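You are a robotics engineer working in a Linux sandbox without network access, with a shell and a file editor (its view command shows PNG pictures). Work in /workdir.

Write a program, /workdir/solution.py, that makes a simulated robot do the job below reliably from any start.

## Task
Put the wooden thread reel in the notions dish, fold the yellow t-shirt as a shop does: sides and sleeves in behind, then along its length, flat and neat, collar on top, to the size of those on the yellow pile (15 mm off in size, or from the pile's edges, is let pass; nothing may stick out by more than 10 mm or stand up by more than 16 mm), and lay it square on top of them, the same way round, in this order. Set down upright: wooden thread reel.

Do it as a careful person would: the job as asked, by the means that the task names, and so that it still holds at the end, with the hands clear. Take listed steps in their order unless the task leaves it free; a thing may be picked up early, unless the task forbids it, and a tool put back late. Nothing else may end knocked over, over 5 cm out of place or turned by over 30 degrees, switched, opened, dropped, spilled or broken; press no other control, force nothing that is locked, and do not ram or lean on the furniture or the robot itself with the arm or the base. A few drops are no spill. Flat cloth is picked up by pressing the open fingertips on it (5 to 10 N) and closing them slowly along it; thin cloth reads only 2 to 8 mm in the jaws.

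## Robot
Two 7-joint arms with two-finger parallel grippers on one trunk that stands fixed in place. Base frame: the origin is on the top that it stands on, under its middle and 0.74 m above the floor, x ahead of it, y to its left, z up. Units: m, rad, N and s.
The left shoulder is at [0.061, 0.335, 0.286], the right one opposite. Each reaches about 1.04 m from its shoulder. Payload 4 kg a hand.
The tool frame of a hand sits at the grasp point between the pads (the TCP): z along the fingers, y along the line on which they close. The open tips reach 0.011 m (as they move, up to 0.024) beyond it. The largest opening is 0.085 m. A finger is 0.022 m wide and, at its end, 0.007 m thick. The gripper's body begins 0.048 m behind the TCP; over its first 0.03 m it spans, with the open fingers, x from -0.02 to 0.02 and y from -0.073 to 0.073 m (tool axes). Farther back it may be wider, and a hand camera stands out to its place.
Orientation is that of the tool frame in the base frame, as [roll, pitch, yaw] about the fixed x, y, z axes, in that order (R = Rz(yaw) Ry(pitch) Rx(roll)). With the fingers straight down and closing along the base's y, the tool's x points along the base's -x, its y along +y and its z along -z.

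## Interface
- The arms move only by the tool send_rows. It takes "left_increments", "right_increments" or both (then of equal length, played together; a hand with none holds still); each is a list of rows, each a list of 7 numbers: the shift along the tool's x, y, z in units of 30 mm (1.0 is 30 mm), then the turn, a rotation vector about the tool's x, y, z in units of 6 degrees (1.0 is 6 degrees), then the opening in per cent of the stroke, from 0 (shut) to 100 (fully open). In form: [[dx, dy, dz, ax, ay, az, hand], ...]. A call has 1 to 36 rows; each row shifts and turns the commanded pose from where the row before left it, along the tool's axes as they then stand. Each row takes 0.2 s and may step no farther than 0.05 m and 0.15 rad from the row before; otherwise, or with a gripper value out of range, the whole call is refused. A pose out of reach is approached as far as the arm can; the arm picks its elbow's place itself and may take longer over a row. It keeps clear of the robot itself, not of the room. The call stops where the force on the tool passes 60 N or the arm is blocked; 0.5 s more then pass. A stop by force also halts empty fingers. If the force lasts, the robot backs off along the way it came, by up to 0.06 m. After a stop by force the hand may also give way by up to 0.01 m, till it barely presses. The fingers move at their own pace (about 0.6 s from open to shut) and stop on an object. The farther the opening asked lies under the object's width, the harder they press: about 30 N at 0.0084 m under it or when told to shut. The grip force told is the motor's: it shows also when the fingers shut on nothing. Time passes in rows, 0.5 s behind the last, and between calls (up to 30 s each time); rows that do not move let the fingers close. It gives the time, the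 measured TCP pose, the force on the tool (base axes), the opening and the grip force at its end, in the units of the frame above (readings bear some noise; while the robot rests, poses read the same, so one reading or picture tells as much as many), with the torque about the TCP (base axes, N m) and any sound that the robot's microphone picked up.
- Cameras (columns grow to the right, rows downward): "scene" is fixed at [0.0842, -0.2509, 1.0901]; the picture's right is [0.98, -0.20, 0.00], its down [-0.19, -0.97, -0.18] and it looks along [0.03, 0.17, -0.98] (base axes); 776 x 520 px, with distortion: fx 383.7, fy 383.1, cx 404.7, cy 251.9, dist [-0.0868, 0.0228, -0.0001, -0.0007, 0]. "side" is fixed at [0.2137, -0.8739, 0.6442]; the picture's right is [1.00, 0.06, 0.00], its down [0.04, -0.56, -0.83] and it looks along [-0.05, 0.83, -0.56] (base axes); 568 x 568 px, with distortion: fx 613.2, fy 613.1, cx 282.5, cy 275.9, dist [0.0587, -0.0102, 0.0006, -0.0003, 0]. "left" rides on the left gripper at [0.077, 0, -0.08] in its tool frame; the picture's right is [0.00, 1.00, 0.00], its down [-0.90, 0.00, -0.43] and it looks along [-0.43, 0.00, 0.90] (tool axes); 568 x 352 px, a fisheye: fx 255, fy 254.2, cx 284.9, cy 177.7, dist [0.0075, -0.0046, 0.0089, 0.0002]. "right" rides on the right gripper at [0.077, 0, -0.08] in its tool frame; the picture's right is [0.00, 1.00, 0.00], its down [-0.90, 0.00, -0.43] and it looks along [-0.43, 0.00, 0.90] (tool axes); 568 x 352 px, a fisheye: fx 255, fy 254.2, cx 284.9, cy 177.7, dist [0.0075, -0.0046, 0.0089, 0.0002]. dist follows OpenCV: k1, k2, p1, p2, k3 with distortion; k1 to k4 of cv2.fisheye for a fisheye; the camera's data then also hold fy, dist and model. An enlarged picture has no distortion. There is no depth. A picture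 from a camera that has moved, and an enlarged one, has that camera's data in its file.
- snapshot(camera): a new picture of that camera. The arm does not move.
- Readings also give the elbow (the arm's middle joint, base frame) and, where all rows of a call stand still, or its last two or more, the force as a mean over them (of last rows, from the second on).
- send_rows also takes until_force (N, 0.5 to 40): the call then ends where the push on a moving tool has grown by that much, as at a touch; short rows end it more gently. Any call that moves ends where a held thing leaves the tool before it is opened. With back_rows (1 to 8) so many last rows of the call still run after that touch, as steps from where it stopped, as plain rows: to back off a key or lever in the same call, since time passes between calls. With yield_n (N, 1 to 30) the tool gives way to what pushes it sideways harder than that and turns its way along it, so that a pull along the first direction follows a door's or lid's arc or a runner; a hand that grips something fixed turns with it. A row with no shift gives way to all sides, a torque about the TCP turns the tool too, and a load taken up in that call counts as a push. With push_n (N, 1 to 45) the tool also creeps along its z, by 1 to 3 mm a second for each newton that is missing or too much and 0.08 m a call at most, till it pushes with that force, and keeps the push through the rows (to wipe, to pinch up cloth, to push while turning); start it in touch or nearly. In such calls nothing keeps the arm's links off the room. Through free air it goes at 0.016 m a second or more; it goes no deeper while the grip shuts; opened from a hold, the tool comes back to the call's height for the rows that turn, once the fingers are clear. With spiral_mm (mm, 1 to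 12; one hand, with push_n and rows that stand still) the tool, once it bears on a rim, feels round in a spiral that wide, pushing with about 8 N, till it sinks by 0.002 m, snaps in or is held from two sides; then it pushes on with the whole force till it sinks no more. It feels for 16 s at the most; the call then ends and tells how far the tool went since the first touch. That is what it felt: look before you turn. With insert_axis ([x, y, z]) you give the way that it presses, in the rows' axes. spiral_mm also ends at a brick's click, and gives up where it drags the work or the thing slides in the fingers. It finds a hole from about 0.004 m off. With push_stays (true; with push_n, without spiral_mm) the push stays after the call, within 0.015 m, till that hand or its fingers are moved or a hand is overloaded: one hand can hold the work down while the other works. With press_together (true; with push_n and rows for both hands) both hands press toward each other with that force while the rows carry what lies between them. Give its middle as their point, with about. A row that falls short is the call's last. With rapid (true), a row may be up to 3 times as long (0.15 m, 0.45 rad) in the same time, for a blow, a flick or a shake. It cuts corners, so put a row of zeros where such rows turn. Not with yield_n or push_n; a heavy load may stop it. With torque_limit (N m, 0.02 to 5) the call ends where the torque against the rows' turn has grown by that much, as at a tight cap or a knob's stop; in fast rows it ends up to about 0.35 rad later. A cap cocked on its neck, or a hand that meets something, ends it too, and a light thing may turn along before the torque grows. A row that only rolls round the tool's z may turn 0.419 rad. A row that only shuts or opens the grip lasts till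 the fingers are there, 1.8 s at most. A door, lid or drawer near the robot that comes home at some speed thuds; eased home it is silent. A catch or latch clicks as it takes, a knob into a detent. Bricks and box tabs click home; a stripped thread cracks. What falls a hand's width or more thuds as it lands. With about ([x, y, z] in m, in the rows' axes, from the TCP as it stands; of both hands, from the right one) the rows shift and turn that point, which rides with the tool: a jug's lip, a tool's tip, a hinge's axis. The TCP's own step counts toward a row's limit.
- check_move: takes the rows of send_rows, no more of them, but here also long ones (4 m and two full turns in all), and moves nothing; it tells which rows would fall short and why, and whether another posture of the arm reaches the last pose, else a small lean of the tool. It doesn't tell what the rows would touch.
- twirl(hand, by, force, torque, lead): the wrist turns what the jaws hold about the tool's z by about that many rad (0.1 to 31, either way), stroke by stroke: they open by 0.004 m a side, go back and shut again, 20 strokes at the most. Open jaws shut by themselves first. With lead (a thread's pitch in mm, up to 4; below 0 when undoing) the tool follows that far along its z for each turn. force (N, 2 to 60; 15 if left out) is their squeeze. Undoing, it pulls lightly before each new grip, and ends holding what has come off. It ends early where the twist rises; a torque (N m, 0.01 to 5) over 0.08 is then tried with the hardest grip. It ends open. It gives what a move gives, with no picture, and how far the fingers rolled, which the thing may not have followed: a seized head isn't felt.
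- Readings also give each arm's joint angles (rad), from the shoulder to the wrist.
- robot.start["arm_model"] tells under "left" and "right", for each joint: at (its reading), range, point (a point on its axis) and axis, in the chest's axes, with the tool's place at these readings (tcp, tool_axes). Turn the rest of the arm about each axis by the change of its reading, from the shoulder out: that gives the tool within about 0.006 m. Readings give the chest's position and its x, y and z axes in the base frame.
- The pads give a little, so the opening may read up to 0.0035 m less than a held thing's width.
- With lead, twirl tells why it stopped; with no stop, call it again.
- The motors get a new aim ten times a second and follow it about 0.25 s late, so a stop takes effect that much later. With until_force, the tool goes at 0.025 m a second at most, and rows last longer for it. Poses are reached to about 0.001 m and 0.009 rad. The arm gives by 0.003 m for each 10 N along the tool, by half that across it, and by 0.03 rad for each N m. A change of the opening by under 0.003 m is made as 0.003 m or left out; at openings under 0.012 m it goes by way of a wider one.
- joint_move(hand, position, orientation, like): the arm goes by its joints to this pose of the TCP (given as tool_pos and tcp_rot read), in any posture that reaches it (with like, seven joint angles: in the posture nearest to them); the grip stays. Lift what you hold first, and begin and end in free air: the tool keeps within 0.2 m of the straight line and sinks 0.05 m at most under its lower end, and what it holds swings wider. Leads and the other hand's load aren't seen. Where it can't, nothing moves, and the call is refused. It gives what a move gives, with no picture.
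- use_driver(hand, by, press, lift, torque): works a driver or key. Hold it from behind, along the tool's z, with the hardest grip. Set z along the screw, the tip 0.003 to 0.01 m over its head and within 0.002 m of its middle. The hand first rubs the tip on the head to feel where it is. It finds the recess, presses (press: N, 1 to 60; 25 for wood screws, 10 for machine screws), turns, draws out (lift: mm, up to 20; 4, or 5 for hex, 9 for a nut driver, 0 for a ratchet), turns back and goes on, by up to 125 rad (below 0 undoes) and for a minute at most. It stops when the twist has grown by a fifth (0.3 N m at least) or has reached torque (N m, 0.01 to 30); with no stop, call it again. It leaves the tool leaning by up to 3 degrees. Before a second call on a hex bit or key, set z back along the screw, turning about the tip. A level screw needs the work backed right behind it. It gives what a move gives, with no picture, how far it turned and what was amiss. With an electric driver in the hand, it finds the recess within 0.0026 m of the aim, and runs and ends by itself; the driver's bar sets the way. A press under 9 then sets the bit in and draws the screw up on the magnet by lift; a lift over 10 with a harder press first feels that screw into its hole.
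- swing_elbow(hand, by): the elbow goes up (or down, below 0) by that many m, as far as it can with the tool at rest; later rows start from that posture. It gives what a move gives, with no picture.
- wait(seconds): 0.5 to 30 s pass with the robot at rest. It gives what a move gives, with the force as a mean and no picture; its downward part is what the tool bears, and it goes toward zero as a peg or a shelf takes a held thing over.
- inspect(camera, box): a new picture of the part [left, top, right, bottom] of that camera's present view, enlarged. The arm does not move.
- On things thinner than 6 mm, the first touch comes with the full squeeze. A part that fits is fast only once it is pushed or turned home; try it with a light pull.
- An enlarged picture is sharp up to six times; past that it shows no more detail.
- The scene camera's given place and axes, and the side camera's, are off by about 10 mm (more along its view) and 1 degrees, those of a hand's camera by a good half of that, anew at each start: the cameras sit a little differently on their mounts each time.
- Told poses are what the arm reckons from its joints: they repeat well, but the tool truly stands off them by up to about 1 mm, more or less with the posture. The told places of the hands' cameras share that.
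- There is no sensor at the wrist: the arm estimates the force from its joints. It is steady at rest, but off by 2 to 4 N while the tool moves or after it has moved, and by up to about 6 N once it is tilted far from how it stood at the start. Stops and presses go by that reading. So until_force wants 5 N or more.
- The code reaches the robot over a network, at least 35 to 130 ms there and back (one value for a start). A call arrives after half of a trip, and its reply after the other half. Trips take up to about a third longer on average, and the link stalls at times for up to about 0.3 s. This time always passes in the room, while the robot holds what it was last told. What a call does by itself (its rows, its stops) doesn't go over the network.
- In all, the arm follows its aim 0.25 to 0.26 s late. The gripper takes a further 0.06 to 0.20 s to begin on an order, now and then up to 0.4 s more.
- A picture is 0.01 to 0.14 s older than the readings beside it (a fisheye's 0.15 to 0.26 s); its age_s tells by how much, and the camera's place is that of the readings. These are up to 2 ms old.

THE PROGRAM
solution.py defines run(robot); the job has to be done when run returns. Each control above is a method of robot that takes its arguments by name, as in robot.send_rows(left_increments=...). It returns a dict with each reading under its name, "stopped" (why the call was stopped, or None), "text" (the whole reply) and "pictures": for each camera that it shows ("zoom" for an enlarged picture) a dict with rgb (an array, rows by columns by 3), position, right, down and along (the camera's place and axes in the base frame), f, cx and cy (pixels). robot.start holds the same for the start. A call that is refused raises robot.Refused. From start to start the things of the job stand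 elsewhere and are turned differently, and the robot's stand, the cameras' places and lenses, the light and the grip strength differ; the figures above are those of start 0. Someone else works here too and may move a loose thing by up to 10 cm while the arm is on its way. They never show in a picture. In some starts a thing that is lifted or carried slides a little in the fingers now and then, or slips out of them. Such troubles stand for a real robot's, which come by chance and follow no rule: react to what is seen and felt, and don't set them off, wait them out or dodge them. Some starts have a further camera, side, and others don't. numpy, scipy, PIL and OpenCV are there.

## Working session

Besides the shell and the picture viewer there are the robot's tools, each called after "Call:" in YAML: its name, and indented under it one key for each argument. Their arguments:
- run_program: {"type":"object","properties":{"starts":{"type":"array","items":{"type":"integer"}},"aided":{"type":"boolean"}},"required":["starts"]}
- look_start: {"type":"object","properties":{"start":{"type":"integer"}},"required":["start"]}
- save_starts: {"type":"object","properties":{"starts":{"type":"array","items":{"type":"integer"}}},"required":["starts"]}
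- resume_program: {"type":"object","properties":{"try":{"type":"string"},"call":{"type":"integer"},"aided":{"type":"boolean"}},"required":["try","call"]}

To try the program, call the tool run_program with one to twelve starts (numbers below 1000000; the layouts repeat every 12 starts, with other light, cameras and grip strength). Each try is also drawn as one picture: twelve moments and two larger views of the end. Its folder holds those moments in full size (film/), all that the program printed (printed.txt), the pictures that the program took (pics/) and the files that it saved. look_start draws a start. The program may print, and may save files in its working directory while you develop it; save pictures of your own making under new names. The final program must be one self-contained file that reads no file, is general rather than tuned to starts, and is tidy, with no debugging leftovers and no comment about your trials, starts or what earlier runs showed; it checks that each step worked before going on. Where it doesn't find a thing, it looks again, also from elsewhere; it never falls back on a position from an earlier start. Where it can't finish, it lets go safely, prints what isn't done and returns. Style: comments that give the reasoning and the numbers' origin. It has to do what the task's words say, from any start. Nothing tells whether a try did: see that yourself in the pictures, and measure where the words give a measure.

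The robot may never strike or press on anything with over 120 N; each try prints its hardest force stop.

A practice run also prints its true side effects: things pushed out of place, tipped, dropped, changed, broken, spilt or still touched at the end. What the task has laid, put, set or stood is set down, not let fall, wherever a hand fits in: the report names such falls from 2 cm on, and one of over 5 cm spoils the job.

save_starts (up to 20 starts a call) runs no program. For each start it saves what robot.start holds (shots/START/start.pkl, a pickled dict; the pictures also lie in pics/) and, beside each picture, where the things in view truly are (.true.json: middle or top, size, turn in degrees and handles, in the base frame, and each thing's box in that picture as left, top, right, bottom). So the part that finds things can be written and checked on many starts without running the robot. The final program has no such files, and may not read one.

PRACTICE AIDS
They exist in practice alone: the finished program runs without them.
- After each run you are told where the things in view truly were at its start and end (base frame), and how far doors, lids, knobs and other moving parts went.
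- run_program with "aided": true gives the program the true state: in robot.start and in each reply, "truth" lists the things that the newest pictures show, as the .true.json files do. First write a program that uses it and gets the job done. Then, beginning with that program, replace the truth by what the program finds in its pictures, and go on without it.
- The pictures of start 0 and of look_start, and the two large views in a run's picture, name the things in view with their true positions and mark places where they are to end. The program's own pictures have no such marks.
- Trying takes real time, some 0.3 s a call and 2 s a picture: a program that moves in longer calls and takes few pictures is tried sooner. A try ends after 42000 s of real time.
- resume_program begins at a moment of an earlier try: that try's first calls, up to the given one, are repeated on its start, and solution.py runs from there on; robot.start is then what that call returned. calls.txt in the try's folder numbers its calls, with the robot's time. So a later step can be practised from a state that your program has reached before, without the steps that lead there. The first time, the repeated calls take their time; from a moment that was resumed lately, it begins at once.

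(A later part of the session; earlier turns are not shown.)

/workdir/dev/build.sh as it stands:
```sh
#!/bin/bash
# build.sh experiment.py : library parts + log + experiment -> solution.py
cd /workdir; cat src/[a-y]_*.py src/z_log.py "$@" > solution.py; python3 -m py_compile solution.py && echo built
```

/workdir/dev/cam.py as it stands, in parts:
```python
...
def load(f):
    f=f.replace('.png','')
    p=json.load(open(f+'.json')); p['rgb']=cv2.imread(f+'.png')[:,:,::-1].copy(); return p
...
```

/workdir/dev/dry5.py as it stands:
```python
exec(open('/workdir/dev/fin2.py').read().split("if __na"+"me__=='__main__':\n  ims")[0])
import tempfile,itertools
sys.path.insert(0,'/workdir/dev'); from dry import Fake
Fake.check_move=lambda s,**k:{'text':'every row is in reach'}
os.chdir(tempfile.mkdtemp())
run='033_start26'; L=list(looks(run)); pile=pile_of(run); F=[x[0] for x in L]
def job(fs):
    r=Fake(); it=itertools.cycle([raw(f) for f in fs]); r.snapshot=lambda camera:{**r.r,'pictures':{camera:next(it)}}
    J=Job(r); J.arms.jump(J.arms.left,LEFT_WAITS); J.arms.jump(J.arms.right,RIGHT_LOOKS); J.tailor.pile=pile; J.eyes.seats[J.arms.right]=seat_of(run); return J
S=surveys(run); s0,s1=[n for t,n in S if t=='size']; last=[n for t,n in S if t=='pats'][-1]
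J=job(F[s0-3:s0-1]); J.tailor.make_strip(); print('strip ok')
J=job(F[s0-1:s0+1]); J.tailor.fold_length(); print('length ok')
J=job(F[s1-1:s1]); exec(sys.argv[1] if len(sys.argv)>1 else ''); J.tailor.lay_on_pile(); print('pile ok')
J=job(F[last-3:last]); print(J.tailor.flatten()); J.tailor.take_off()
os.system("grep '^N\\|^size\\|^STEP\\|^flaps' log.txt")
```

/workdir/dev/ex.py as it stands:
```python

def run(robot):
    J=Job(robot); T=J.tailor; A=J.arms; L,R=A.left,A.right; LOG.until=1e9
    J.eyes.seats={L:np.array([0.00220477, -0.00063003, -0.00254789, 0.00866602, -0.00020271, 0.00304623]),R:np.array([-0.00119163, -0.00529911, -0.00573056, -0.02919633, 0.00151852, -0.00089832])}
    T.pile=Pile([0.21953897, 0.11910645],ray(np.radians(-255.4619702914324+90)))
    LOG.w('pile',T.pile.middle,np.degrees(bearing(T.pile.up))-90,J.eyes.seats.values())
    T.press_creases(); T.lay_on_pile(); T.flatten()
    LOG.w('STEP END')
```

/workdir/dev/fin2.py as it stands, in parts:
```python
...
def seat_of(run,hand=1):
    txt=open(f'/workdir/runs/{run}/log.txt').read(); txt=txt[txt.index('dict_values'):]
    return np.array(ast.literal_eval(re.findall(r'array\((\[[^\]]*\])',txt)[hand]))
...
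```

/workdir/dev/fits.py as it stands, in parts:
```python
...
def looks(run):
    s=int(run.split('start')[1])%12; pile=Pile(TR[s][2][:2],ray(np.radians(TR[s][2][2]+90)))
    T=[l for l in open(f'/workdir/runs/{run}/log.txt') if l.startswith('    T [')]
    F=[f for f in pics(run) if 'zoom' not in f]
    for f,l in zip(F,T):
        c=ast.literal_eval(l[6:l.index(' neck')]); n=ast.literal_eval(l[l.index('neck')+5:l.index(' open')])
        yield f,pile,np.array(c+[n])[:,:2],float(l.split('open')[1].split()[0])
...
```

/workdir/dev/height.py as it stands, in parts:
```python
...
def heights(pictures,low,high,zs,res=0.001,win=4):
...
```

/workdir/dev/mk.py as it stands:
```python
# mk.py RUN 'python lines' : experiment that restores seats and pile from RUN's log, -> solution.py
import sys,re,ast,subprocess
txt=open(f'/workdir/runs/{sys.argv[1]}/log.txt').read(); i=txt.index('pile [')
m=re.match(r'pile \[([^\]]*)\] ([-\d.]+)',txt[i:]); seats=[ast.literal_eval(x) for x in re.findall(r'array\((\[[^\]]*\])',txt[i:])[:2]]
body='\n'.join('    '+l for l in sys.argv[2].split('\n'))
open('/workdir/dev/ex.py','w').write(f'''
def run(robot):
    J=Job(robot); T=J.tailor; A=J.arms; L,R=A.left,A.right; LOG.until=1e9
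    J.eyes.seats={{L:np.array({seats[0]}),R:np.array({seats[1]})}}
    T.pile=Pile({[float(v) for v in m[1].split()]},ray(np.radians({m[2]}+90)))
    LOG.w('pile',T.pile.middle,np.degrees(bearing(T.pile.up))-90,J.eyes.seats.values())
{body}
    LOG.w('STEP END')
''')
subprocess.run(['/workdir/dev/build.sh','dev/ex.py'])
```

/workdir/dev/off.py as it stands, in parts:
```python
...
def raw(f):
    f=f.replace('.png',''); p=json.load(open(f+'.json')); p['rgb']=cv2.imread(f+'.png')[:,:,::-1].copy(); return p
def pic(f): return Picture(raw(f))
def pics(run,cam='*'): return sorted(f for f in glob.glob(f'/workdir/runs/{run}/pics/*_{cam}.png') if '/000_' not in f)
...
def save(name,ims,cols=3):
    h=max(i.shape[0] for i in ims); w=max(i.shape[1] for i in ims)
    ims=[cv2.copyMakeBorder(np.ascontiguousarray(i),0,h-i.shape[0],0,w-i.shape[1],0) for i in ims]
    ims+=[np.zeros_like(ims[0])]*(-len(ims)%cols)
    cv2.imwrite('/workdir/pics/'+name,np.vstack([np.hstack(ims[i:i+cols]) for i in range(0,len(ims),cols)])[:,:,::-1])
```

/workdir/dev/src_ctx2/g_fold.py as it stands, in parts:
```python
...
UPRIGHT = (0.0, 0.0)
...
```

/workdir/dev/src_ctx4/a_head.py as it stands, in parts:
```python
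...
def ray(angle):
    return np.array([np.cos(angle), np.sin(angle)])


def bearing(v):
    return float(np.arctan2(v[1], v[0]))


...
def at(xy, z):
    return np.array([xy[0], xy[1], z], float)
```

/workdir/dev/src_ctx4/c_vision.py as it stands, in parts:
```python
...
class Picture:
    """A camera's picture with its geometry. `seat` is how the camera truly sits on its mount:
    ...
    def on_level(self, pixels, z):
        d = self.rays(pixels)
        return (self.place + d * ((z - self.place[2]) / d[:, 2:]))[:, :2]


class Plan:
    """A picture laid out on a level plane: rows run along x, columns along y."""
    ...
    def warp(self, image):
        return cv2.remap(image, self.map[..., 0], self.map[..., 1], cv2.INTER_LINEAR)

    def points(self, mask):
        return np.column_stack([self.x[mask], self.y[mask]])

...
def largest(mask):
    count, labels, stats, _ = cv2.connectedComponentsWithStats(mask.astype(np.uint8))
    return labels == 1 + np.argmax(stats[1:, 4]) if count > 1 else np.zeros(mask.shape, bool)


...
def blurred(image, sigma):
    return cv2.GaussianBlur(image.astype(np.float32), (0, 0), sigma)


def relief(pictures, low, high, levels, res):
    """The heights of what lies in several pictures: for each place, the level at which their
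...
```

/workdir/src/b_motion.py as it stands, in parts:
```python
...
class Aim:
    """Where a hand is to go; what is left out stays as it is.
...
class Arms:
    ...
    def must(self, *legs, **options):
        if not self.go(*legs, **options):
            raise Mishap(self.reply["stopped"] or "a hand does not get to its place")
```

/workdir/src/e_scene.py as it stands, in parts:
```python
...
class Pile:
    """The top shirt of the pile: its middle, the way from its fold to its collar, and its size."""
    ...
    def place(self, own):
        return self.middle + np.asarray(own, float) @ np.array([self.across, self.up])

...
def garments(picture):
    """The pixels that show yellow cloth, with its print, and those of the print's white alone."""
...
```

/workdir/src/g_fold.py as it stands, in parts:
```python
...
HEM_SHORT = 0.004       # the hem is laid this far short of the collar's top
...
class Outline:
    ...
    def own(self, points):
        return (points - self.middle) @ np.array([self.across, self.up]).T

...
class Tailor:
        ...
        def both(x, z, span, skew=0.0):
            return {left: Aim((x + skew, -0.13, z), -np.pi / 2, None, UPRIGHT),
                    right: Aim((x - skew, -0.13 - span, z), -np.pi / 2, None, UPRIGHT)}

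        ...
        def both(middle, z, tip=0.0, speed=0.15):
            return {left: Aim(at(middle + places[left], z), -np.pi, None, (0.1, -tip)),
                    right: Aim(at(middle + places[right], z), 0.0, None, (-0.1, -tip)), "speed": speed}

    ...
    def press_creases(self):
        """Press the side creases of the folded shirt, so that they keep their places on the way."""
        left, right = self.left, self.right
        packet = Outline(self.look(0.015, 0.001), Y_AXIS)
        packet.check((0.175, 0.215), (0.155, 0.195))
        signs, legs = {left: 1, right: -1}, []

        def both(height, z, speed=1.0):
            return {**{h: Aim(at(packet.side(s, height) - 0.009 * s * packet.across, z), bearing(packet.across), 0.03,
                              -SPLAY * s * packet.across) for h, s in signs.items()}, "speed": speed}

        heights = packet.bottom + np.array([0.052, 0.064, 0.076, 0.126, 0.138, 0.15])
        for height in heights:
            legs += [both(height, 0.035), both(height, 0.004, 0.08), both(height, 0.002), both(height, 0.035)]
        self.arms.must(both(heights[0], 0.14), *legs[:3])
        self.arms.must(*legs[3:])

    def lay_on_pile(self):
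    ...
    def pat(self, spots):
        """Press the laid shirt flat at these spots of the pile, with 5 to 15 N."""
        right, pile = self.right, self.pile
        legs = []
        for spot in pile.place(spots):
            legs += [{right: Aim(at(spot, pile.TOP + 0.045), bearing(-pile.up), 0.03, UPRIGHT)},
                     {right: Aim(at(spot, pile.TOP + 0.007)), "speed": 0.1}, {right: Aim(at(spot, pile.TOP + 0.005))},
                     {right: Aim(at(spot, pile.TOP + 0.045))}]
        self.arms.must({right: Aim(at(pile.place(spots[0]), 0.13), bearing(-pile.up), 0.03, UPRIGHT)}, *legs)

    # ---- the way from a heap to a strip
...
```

```bash
cd /workdir; cut -c1-200 runs/035_start26/log.txt | tail -10; grep -h "held thing" runs/033_*/log.txt | grep "^\[" | cut -c1-150 | head; grep -A2 "go .* rows" runs/033_start26/log.txt | tail -22 | cut -c1-150
```

```text
    R [0.301, -0.31, 0.363] F[-0.2, 0.2, -0.3] gap 85.1 gf 0.0 q[0.13, -0.17, 0.04, 1.83, 0.0, 1.49, -0.09]
    T [[0.26, -0.213, 0.007], [0.318, -0.183, 0.004], [0.266, -0.125, 0.018], [0.345, -0.132, 0.007]] neck [0.296, -0.205, 0.002] open 0.28 top 0.043 [[0.2, -0.037, 0.01], [0.217, -0.222, 0.023], [0.3
size 0.194 [0.186 0.184 0.182 0.181 0.178 0.178 0.178 0.178 0.176 0.178] 0.0 96
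[275.8 r228] go 15 rows {} arrived=True 
    L [0.385, -0.158, 0.027] F[-0.3, -0.3, 3.6] gap 30.4 gf 0.5 q[0.84, 1.02, -0.11, 1.15, -0.09, 1.08, -0.96]
    R [0.212, -0.168, 0.029] F[-1.0, 2.8, 13.4] gap 31.5 gf 3.1 q[0.73, 0.56, -0.3, 2.48, 0.87, 0.35, -1.75]
[276.8 r236] go 27 rows {} arrived=False stopped in row 3 (right hand): the held thing left the tool; the commanded pose is now the measured one
    >> stopped in row 3 (right hand): the held thing left the tool; the commanded pose is now the measured one
    L [0.383, -0.145, 0.043] F[0.5, -1.3, -2.6] gap 30.4 gf 0.0 q[0.84, 0.98, -0.1, 1.19, -0.09, 1.09, -0.95]
    R [0.214, -0.161, 0.046] F[-0.3, -1.0, 0.7] gap 30.0 gf 0.0 q[0.73, 0.5, -0.35, 2.47, 0.82, 0.4, -1.74]
[286.2 r2088] go 5 rows {} arrived=False stopped in row 5 (left hand): the held thing left the tool; the commanded pose is now the measured one
[369.7 r3085] go 4 rows {'until_force': 5} arrived=False stopped in row 3 (left hand): the held thing left the tool; the commanded pose is now the mea
[668.8 r5146] go 4 rows {'until_force': 5} arrived=False stopped in row 2 (left hand): the held thing left the tool; the commanded pose is now the mea
    R [0.269, 0.192, 0.109] F[-0.8, 0.6, 1.0] gap 30.0 gf 0.0 q[0.82, 0.91, -0.73, 1.33, 0.62, 1.13, -1.36]
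[341.1 r2072] go 1 rows {} arrived=True 
    L [0.42, 0.38, 0.302] F[1.3, 0.0, -1.7] gap 85.1 gf 0.0 q[-0.04, 0.15, 0.12, 1.71, -0.02, 1.29, 0.17]
[343.7 r2074] go 10 rows {} arrived=True 
    R [0.257, 0.101, 0.284] F[-0.7, -0.5, 0.8] gap 85.1 gf 0.2 q[0.49, 0.55, -0.82, 1.4, 0.15, 1.31, -1.72]
    T [[0.161, 0.023, 0.05], [0.137, 0.15, 0.048], [0.184, 0.098, 0.046], [0.174, 0.135, 0.058]] neck [0.134, 0.099, 0.042] open 0.31 top 0.07 [[0.128
[346.4 r2077] go 9 rows {} arrived=True 
    R [0.249, 0.147, 0.284] F[-0.4, 0.7, 0.9] gap 85.1 gf 0.0 q[0.78, 0.87, -0.98, 0.92, 0.52, 1.81, -0.74]
    T [[0.161, 0.023, 0.05], [0.137, 0.15, 0.048], [0.184, 0.098, 0.046], [0.174, 0.135, 0.058]] neck [0.134, 0.099, 0.042] open 0.31 top 0.07 [[0.128
[348.9 r2079] go 9 rows {} arrived=True 
    R [0.204, 0.154, 0.284] F[0.1, -0.5, 1.3] gap 85.1 gf 0.0 q[0.95, 0.86, -1.09, 1.02, 0.78, 1.87, 0.2]
    T [[0.161, 0.023, 0.05], [0.137, 0.15, 0.048], [0.184, 0.098, 0.046], [0.174, 0.135, 0.058]] neck [0.134, 0.099, 0.042] open 0.31 top 0.07 [[0.128
--
[354.4 r2084] go 22 rows {} arrived=True 
    R [0.298, -0.31, 0.364] F[-0.1, 0.8, 0.8] gap 85.1 gf 0.0 q[-0.62, -0.2, -0.53, 1.82, -0.1, 1.5, 0.1]
[356.7 r2086] go 5 rows {} arrived=True 
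    L [0.305, 0.199, 0.322] F[-1.1, -2.0, -2.1] gap 85.1 gf 0.1 q[0.34, 0.08, -0.16, 1.74, 0.01, 1.51, -0.5]
    T [[0.161, 0.023, 0.05], [0.137, 0.15, 0.048], [0.184, 0.098, 0.046], [0.174, 0.135, 0.058]] neck [0.134, 0.099, 0.042] open 0.31 top 0.07 [[0.128
--
[358.2 r2087] go 3 rows {} arrived=True 
    L [0.421, 0.201, 0.283] F[-1.5, -0.6, -0.3] gap 85.1 gf 0.1 q[0.26, 0.22, -0.1, 1.7, 0.02, 1.24, -0.36]
    R [0.3, -0.31, 0.364] F[0.0, 0.9, 0.2] gap 85.1 gf 0.0 q[-0.62, -0.2, -0.54, 1.82, -0.1, 1.49, 0.09]
```

```bash
cd /workdir; python3 - <<'E'
def sub(f,a,b,n=1):
    s=open(f).read(); assert s.count(a)>=1,(f,a); open(f,'w').write(s.replace(a,b) if n==0 else s.replace(a,b,n))
g='/workdir/src/g_fold.py'
sub(g,'''        for height in heights:
            legs += [both(height, 0.035), both(height, 0.004, 0.08), both(height, 0.002), both(height, 0.035)]
        self.arms.must(both(heights[0], 0.14), *legs[:3])
        self.arms.must(*legs[3:])
''','''        self.arms.must(both(heights[0], 0.14))
        for height in heights:
            self.arms.must(both(height, 0.04), both(height, 0.003, 0.1), both(height, 0.001), both(height, 0.04))
''')
sub(g,"signs, legs = {left: 1, right: -1}, []","signs = {left: 1, right: -1}")
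sub(g,'''        legs = []
        for spot in pile.place(spots):
            legs += [{right: Aim(at(spot, pile.TOP + 0.045), bearing(-pile.up), 0.03, UPRIGHT)},
                     {right: Aim(at(spot, pile.TOP + 0.007)), "speed": 0.1}, {right: Aim(at(spot, pile.TOP + 0.005))},
                     {right: Aim(at(spot, pile.TOP + 0.045))}]
        self.arms.must({right: Aim(at(pile.place(spots[0]), 0.13), bearing(-pile.up), 0.03, UPRIGHT)}, *legs)
''','''        self.arms.must({right: Aim(at(pile.place(spots[0]), 0.13), bearing(-pile.up), 0.03, UPRIGHT)})
        for spot in pile.place(spots):
            self.arms.must({right: Aim(at(spot, pile.TOP + 0.045))}, {right: Aim(at(spot, pile.TOP + 0.007)), "speed": 0.1},
                           {right: Aim(at(spot, pile.TOP + 0.005))}, {right: Aim(at(spot, pile.TOP + 0.045))})
''')
E
python3 dev/mk.py 033_start26 'T.press_creases(); T.lay_on_pile(); T.flatten()'; python3 dev/dry5.py 'J.tailor.press_creases()' | tail -4 | cut -c1-200
```

```text
built
strip ok
length ok
pile ok
True
```

Call:
resume_program:
  try: "034_start26"
  call: 123
  aided: true

```text
start 26: the program ran to its end; ended at 357 s after 43 calls; force stops 0; side effects: none; picture: runs/036_start26/film.png
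truly, at the start (base frame, m): wooden thread reel middle [0.176, 0.341, 0.025], turned 52.0 degrees; notions dish top [0.313, 0.348, 0.004], turned 57.0 degrees; yellow t-shirt middle [0.193, -0.18, 0.029], its own corners (two of the hem, then the upper outer ends) [[0.248, -0.148, 0.002], [0.237, -0.214, 0.002], [0.212, -0.264, 0.004], [0.165, -0.157, 0.001]], the middle of its top edge [0.194, -0.242, 0.027], 21% lying open; folded yellow t-shirt middle [0.218, 0.117, 0.03], turned 105.0 degrees; folded yellow t-shirt middle [0.222, 0.121, 0.01], turned 102.0 degrees
truly, at the end (base frame, m): wooden thread reel middle [0.31, 0.346, 0.029], turned 52.0 degrees; notions dish top [0.313, 0.347, 0.004], turned 57.0 degrees; yellow t-shirt middle [0.247, 0.124, 0.052], its own corners (two of the hem, then the upper outer ends) [[0.174, 0.06, 0.042], [0.173, 0.144, 0.049], [0.227, 0.103, 0.045], [0.202, 0.158, 0.058]], the middle of its top edge [0.139, 0.094, 0.042], 30% lying open; folded yellow t-shirt middle [0.218, 0.117, 0.03], turned 105.0 degrees; folded yellow t-shirt middle [0.222, 0.121, 0.01], turned 102.0 degrees; notions dish middle [0.313, 0.347, 0.014], turned 57.0 degrees; red thread drawer middle [0.195, 0.6, 0.262], slid to 0.0 (shut 0.0, open 0.129); red beads drawer middle [0.195, 0.6, 0.17], slid to 0.0 (shut 0.0, open 0.129); red buttons drawer middle [0.195, 0.6, 0.078], slid to 0.0 (shut 0.0, open 0.129); pink thread drawer middle [0.195, 0.715, 0.262], slid to 0.0 (shut 0.0, open 0.129); pink beads drawer middle [0.195, 0.715, 0.17], slid to 0.0 (shut 0.0, open 0.129)
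truly, parts that move: red buttons drawer slides from 0 (shut) to 129 (open) mm: 0 at the start, 0 to 0 on the way, 0 at the end; red beads drawer slides from 0 (shut) to 129 (open) mm: 0 at the start, 0 to 0 on the way, 0 at the end; red thread drawer slides from 0 (shut) to 129 (open) mm: 0 at the start, 0 to 0 on the way, 0 at the end; pink thread drawer slides from 0 (shut) to 129 (open) mm: 0 at the start, 0 to 0 on the way, 0 at the end; pink beads drawer slides from 0 (shut) to 129 (open) mm: 0 at the start, 0 to 0 on the way, 0 at the end; red bobbins drawer slides from 0 (shut) to 129 (open) mm: 0 at the start, 0 to 0 on the way, 0 at the end; pink bobbins drawer slides from 0 (shut) to 129 (open) mm: 0 at the start, 0 to 0 on the way, 0 at the end
```

```bash
cd /workdir; grep -E "^(N |size|TIGHT)" runs/036_start26/log.txt | cut -c1-200; grep "^    T " runs/036_start26/log.txt | head -2 | cut -c1-200; python3 dev/fin2.py 036_start26; grep -n snapshot runs/036_start26/calls.txt | sed -n '22,32p'
```

```text
size 0.194 [0.185 0.184 0.182 0.181 0.178 0.178 0.178 0.177 0.176 0.178] 0.0 95
size 0.193 [0.187 0.185 0.185 0.184 0.183 0.181 0.179 0.179 0.177 0.177] 0.0 97
TIGHT 0.0034 [(0.008, 8.4)] [(0.0049, 38.2)]
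N laid over [ -0. -17.   3.   6.] beyond [  3. -11.   3.  10.] print [-16. -59.] med/top 0.0548 0.1004 1013 peaks []
N  true [[-45, 59], [37, 39], [-15, -6], [43, 6], [-4, 84]] 0.082 [[89, 68], [-87, 73], [-82, -97], [75, -101]]
N pats over [ -2. -15.   4.  13.] beyond [  3. -10.   6.  18.] print [-18. -62.] med/top 0.0 1.0 0 peaks []
N  true [[-46, 59], [36, 39], [-17, -3], [42, 7], [-4, 84]] 0.079 [[90, 67], [-89, 74], [-85, -105], [73, -102]]
    T [[0.26, -0.213, 0.007], [0.318, -0.183, 0.004], [0.266, -0.125, 0.018], [0.345, -0.132, 0.007]] neck [0.296, -0.205, 0.002] open 0.28 top 0.043 [[0.2, -0.037, 0.01], [0.217, -0.222, 0.023], [0.3
    T [[0.26, -0.216, 0.005], [0.319, -0.184, 0.004], [0.265, -0.129, 0.018], [0.344, -0.133, 0.006]] neck [0.298, -0.207, 0.002] open 0.28 top 0.03 [[0.194, -0.045, 0.014], [0.214, -0.225, 0.016], [0
111:111 239.7 s snapshot
118:118 256.2 s snapshot
125:125 271.6 s snapshot
134:134 291.2 s snapshot
146:146 320.6 s snapshot
148:148 324.0 s snapshot
150:150 326.4 s snapshot
162:162 350.8 s snapshot
164:164 354.2 s snapshot
166:166 356.6 s snapshot
```

View /workdir/pics/a.png

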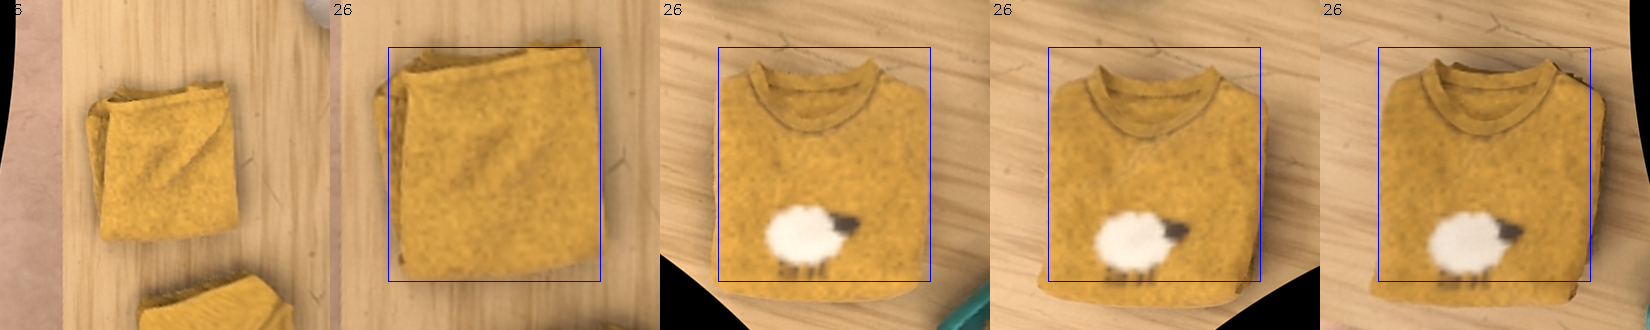

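```bash
cd /workdir
cat > dev/t8.py <<'E'
exec(open('/workdir/dev/fin2.py').read().split("if __na"+"me__=='__main__':\n  ims")[0])
import matplotlib
E
cat > dev/stk.py <<'E'
# stk.py runs : collect surveys (3 pictures, pile, truth top) -> dev/stk.pkl
exec(open('/workdir/dev/fin2.py').read().split("if __na"+"me__=='__main__':\n  ims")[0])
out=[]
for run in sys.argv[1:]:
    L=list(looks(run)); seat=seat_of(run); pile=None; n=0; T=None
    for l in open(f'/workdir/runs/{run}/log.txt'):
        if l.startswith('    T ['): n+=1; top=float(l.split(' top ')[1].split()[0])
        elif l.startswith('pile'):
            m=re.match(r'pile \[([^\]]*)\] ([-\d.]+)',l); pile=([float(v) for v in m[1].split()],ray(np.radians(float(m[2])+90)))
        elif l.startswith(('N laid','N pats')): out.append(dict(run=run,tag=l[2:6],fs=[x[0] for x in L[n-3:n]],seat=seat,pile=pile,top=top))
pickle.dump(out,open('/workdir/dev/stk.pkl','wb')); print(len(out))
E
python3 dev/stk.py 033_start{25,26,29,31,32,33,34,35} 036_start26; cat > dev/t8.py <<'E'
exec(open('/workdir/dev/off.py').read()); import pickle
D=pickle.load(open('dev/stk.pkl','rb')); ims=[]
for i in (1,5,14,len(D)-1):
    o=D[i]; P=[Picture(raw(f),o['seat']) for f in o['fs']]; pile=Pile(*o['pile']); low,high=pile.middle-0.14,pile.middle+0.14
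    for p in P:
        pl=Plan(p,low,high,0.06,0.0015); c=pl.rgb[70:110,70:110].reshape(-1,3); print(o['run'],np.median(c,0),end=' ')
        light=np.log(pl.rgb[...,:2].mean(2)+5); g=blurred(light,0.8)-blurred(light,3); print(round(float(np.median(np.abs(g[50:130,50:130]))),4))
        ims.append(np.dstack([np.clip(128+g*3000,0,255).astype(np.uint8)]*3))
    h,s=relief(P,low,high,np.arange(0.03,0.105,0.003),0.0015)
    im=cv2.applyColorMap(np.clip((h-0.03)/0.06*255,0,255).astype(np.uint8),cv2.COLORMAP_JET)[:,:,::-1]; ims+= [im,im*s[...,None]]
save('a.png',[cv2.resize(i,None,fx=1.6,fy=1.6) for i in ims],5)
E
python3 dev/t8.py
```

```text
29
033_start25 [200. 155.  75.] 0.0135
033_start25 [182. 141.  68.] 0.0145
033_start25 [190. 147.  71.] 0.0145
033_start26 [220. 162.  71.] 0.0158
033_start26 [212. 157.  70.] 0.0169
033_start26 [196. 145.  64.] 0.0169
033_start32 [204. 157.  70.] 0.0157
033_start32 [208. 160.  72.] 0.0162
033_start32 [187. 144.  63.] 0.0168
036_start26 [212. 157.  70.] 0.0163
036_start26 [204. 151.  68.] 0.0173
036_start26 [192. 141.  62.] 0.0177
```

View /workdir/pics/a.png

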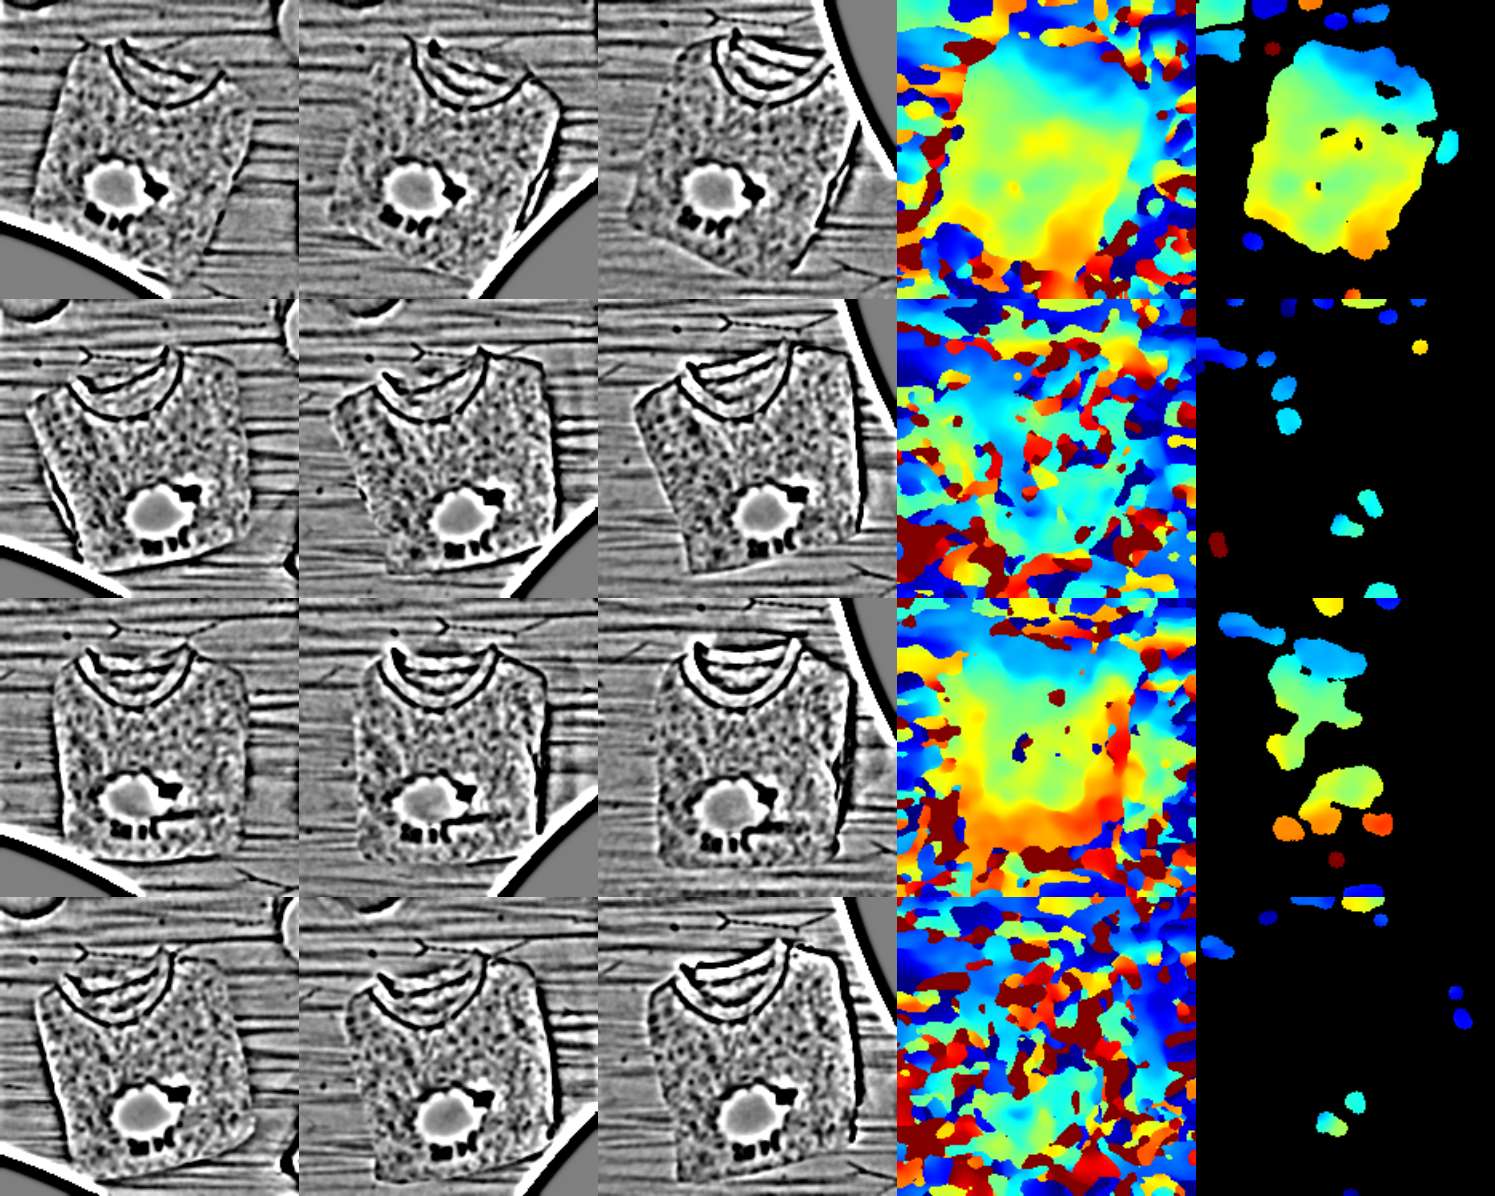

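```bash
cd /workdir; cat > dev/t9.py <<'E'
exec(open('/workdir/dev/fin2.py').read().split("if __na"+"me__=='__main__':\n  ims")[0])
def calib_pics(run):
    L=list(looks(run)); n=0
    for l in open(f'/workdir/runs/{run}/log.txt'):
        if l.startswith('    T ['): n+=1
        elif l.startswith('pile'): break
    F=[x[0] for x in L[:n] if 'right' in x[0]][-6:]
    return F[:2]+F[3:],L[0][1]
def prints(P,pile):
    out=[]
    for p in P:
        y,w=garments(p); plan=Plan(p,pile.middle-0.16,pile.middle+0.16,0.04,0.001)
        near=np.hypot(*(np.dstack([plan.x,plan.y])-pile.place(Pile.PRINT)).T).T<0.05
        out.append(pile.own(plan.points(largest((plan.warp(w.astype(np.uint8)*255)>127)&near)).mean(0))-Pile.PRINT)
    return np.array(out)*1000
if __name__=='__main__':
  for r in sorted(glob.glob('runs/033_*')):
    run=r.split('/')[-1]; F,pile=calib_pics(run); seat=seat_of(run)
    print(run[4:],(seat*1000).round().astype(int),prints([Picture(raw(f),seat) for f in F[-3:]],pile).round(1).tolist())
E
python3 dev/t9.py; cat runs/033_start26/pics/000_right.json; sed -n 1,60p src/f_reel.py | grep -n -i "calib\|seat"
```

```text
start24 [ 0  1  4 -6  7  2] [[1.0, 0.4], [4.9, -0.8], [4.2, 2.9]]
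start25 [  4   5  22 -11   1   3] [[-0.1, 0.2], [-0.5, -0.4], [-0.6, 0.9]]
start26 [ -1  -5  -6 -29   2  -1] [[-2.9, -1.8], [1.3, -4.3], [5.2, 0.0]]
start27 [ 4  2  3  0 11  3] [[0.1, -1.6], [3.6, 0.4], [3.8, 3.5]]
start28 [ 2  2  5 -5  1 11] [[-2.1, -2.2], [0.1, -3.0], [2.2, 0.2]]
start29 [-2 -1  3 -1 -8  1] [[2.6, 1.1], [2.7, 1.0], [2.0, 3.0]]
start30 [-2  0  0 -2  5  9] [[2.0, -1.3], [2.8, -1.7], [2.8, 2.0]]
start31 [ 3 -2 -1  1  7 -7] [[0.8, -0.7], [1.5, -0.9], [1.8, 0.8]]
start32 [ 8 -2  9 -9  6  7] [[1.8, 2.1], [1.7, 0.2], [3.8, 0.8]]
start33 [ 1  4  1 -7 -1  4] [[2.0, 2.4], [1.5, 2.2], [1.0, 3.8]]
start34 [ -4  -7   0 -23  15   9] [[0.3, -4.3], [5.5, -1.7], [1.0, 3.9]]
start35 [ -3   5   0 -13   7  10] [[1.1, -1.5], [1.3, -1.0], [0.9, 1.2]]
{"position": [0.2932, -0.2738, 0.4469], "right": [0.0016, 1.0, 0.0026], "down": [0.9014, -0.0026, 0.433], "along": [0.433, 0.0016, -0.9014], "f": 255.0, "cx": 284.9, "cy": 177.7, "fy": 254.2, "dist": [0.0075, -0.0046, 0.0089, 0.0002], "model": "fisheye", "age_s": 0.246}
```

```bash
cd /workdir; tail -2 runs/036_start26/calls.txt; python3 dev/mk.py 033_start26 'old=J.eyes.take
def twice(h):
    old(h); robot.wait(seconds=0.6); return old(h)
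J.eyes.take=twice
A.go({L:LEFT_ASIDE,R:RIGHT_LOOKS})
P=J.eyes.tour(R,[Aim((0.31,-0.40,0.22),-1.5,STROKE,UPRIGHT),RIGHT_LOOKS])
J.eyes.tour(R,[Aim((0.27,0.05,0.3),0.0,STROKE,UPRIGHT)])
S=J.eyes.circle(R,T.pile)
S=J.eyes.calibrate(R,P+S)[-3:]
print(J.eyes.seats[R].round(4)); LOG.stack(T,Stack(S,T.pile))'
```

```text
165 356.6 s send_rows
166 356.6 s snapshot
built
```

Call:
resume_program:
  try: "036_start26"
  call: 166
  aided: true

```text
start 26: the program ran to its end; ended at 385 s after 25 calls; force stops 0; side effects: none; picture: runs/037_start26/film.png
truly, at the start (base frame, m): wooden thread reel middle [0.176, 0.341, 0.025], turned 52.0 degrees; notions dish top [0.313, 0.348, 0.004], turned 57.0 degrees; yellow t-shirt middle [0.193, -0.18, 0.029], its own corners (two of the hem, then the upper outer ends) [[0.248, -0.148, 0.002], [0.237, -0.214, 0.002], [0.212, -0.264, 0.004], [0.165, -0.157, 0.001]], the middle of its top edge [0.194, -0.242, 0.027], 21% lying open; folded yellow t-shirt middle [0.218, 0.117, 0.03], turned 105.0 degrees; folded yellow t-shirt middle [0.222, 0.121, 0.01], turned 102.0 degrees
truly, at the end (base frame, m): wooden thread reel middle [0.31, 0.346, 0.029], turned 52.0 degrees; notions dish top [0.313, 0.347, 0.004], turned 57.0 degrees; yellow t-shirt middle [0.247, 0.124, 0.052], its own corners (two of the hem, then the upper outer ends) [[0.174, 0.06, 0.042], [0.173, 0.144, 0.049], [0.227, 0.103, 0.045], [0.202, 0.158, 0.058]], the middle of its top edge [0.139, 0.094, 0.042], 30% lying open; folded yellow t-shirt middle [0.218, 0.117, 0.03], turned 105.0 degrees; folded yellow t-shirt middle [0.222, 0.121, 0.01], turned 102.0 degrees; notions dish middle [0.313, 0.347, 0.014], turned 57.0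 degrees; red thread drawer middle [0.195, 0.6, 0.262], slid to 0.0 (shut 0.0, open 0.129); red beads drawer middle [0.195, 0.6, 0.17], slid to 0.0 (shut 0.0, open 0.129); red buttons drawer middle [0.195, 0.6, 0.078], slid to 0.0 (shut 0.0, open 0.129); pink thread drawer middle [0.195, 0.715, 0.262], slid to 0.0 (shut 0.0, open 0.129); pink beads drawer middle [0.195, 0.715, 0.17], slid to 0.0 (shut 0.0, open 0.129)
truly, parts that move: red buttons drawer slides from 0 (shut) to 129 (open) mm: 0 at the start, 0 to 0 on the way, 0 at the end; red beads drawer slides from 0 (shut) to 129 (open) mm: 0 at the start, 0 to 0 on the way, 0 at the end; red thread drawer slides from 0 (shut) to 129 (open) mm: 0 at the start, 0 to 0 on the way, 0 at the end; pink thread drawer slides from 0 (shut) to 129 (open) mm: 0 at the start, 0 to 0 on the way, 0 at the end; pink beads drawer slides from 0 (shut) to 129 (open) mm: 0 at the start, 0 to 0 on the way, 0 at the end; red bobbins drawer slides from 0 (shut) to 129 (open) mm: 0 at the start, 0 to 0 on the way, 0 at the end; pink bobbins drawer slides from 0 (shut) to 129 (open) mm: 0 at the start, 0 to 0 on the way, 0 at the end
[-0.0045  0.004  -0.0026 -0.0114  0.0041 -0.001 ]
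```

```bash
cd /workdir; grep "^N" runs/037_start26/log.txt | cut -c1-200; cat > dev/t10.py <<'E'
exec(open('/workdir/dev/off.py').read())
F=pics('037_start26','right'); print(len(F))
for a,b in zip(F[::2],F[1::2]):
    A,B=pic(a),pic(b); c=B.on_level([[285,150]],0.0)[0]
    g=[np.log(Plan(p,c-0.1,c+0.1,0.0 ,0.001).rgb.mean(2)+5).astype(np.float32) for p in (A,B)]
    s,_=cv2.phaseCorrelate(*[blurred(x,1)-blurred(x,6) for x in g],cv2.createHanningWindow(g[0].shape[::-1],cv2.CV_32F))
    print(a[-13:],A.data['age_s'],'shift mm',np.round(s,1),'told',((B.place-A.place)*1000).round(1))
E
python3 dev/t10.py
```

```text
N pats over [  0. -13.   2.  13.] beyond [ 3. -8.  2. 14.] print [-18. -60.] med/top 0.0625 0.0749 11259 peaks [[0.057, -0.078], [0.026, -0.077]]
N  true [[-46, 59], [36, 39], [-17, -3], [42, 7], [-4, 84]] 0.079 [[90, 67], [-89, 74], [-85, -105], [73, -102]]
13
205_right.png 0.24 shift mm [-13.1 -67.7] told [ 150.5 -717.6  -19.9]
210_right.png 0.25 shift mm [ 6.2 10.3] told [ 60.7 167.  119.7]
215_right.png 0.24 shift mm [ -6.2 -32. ] told [-27.5 360.6 -41.3]
219_right.png 0.255 shift mm [ 2.9 -8.9] told [ -0.7  -0.6 -60.9]
223_right.png 0.225 shift mm [-21.1   9.6] told [-50.1 193.7  -1. ]
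227_right.png 0.224 shift mm [ 5.1 23. ] told [-132.3   -1.2    0. ]
```

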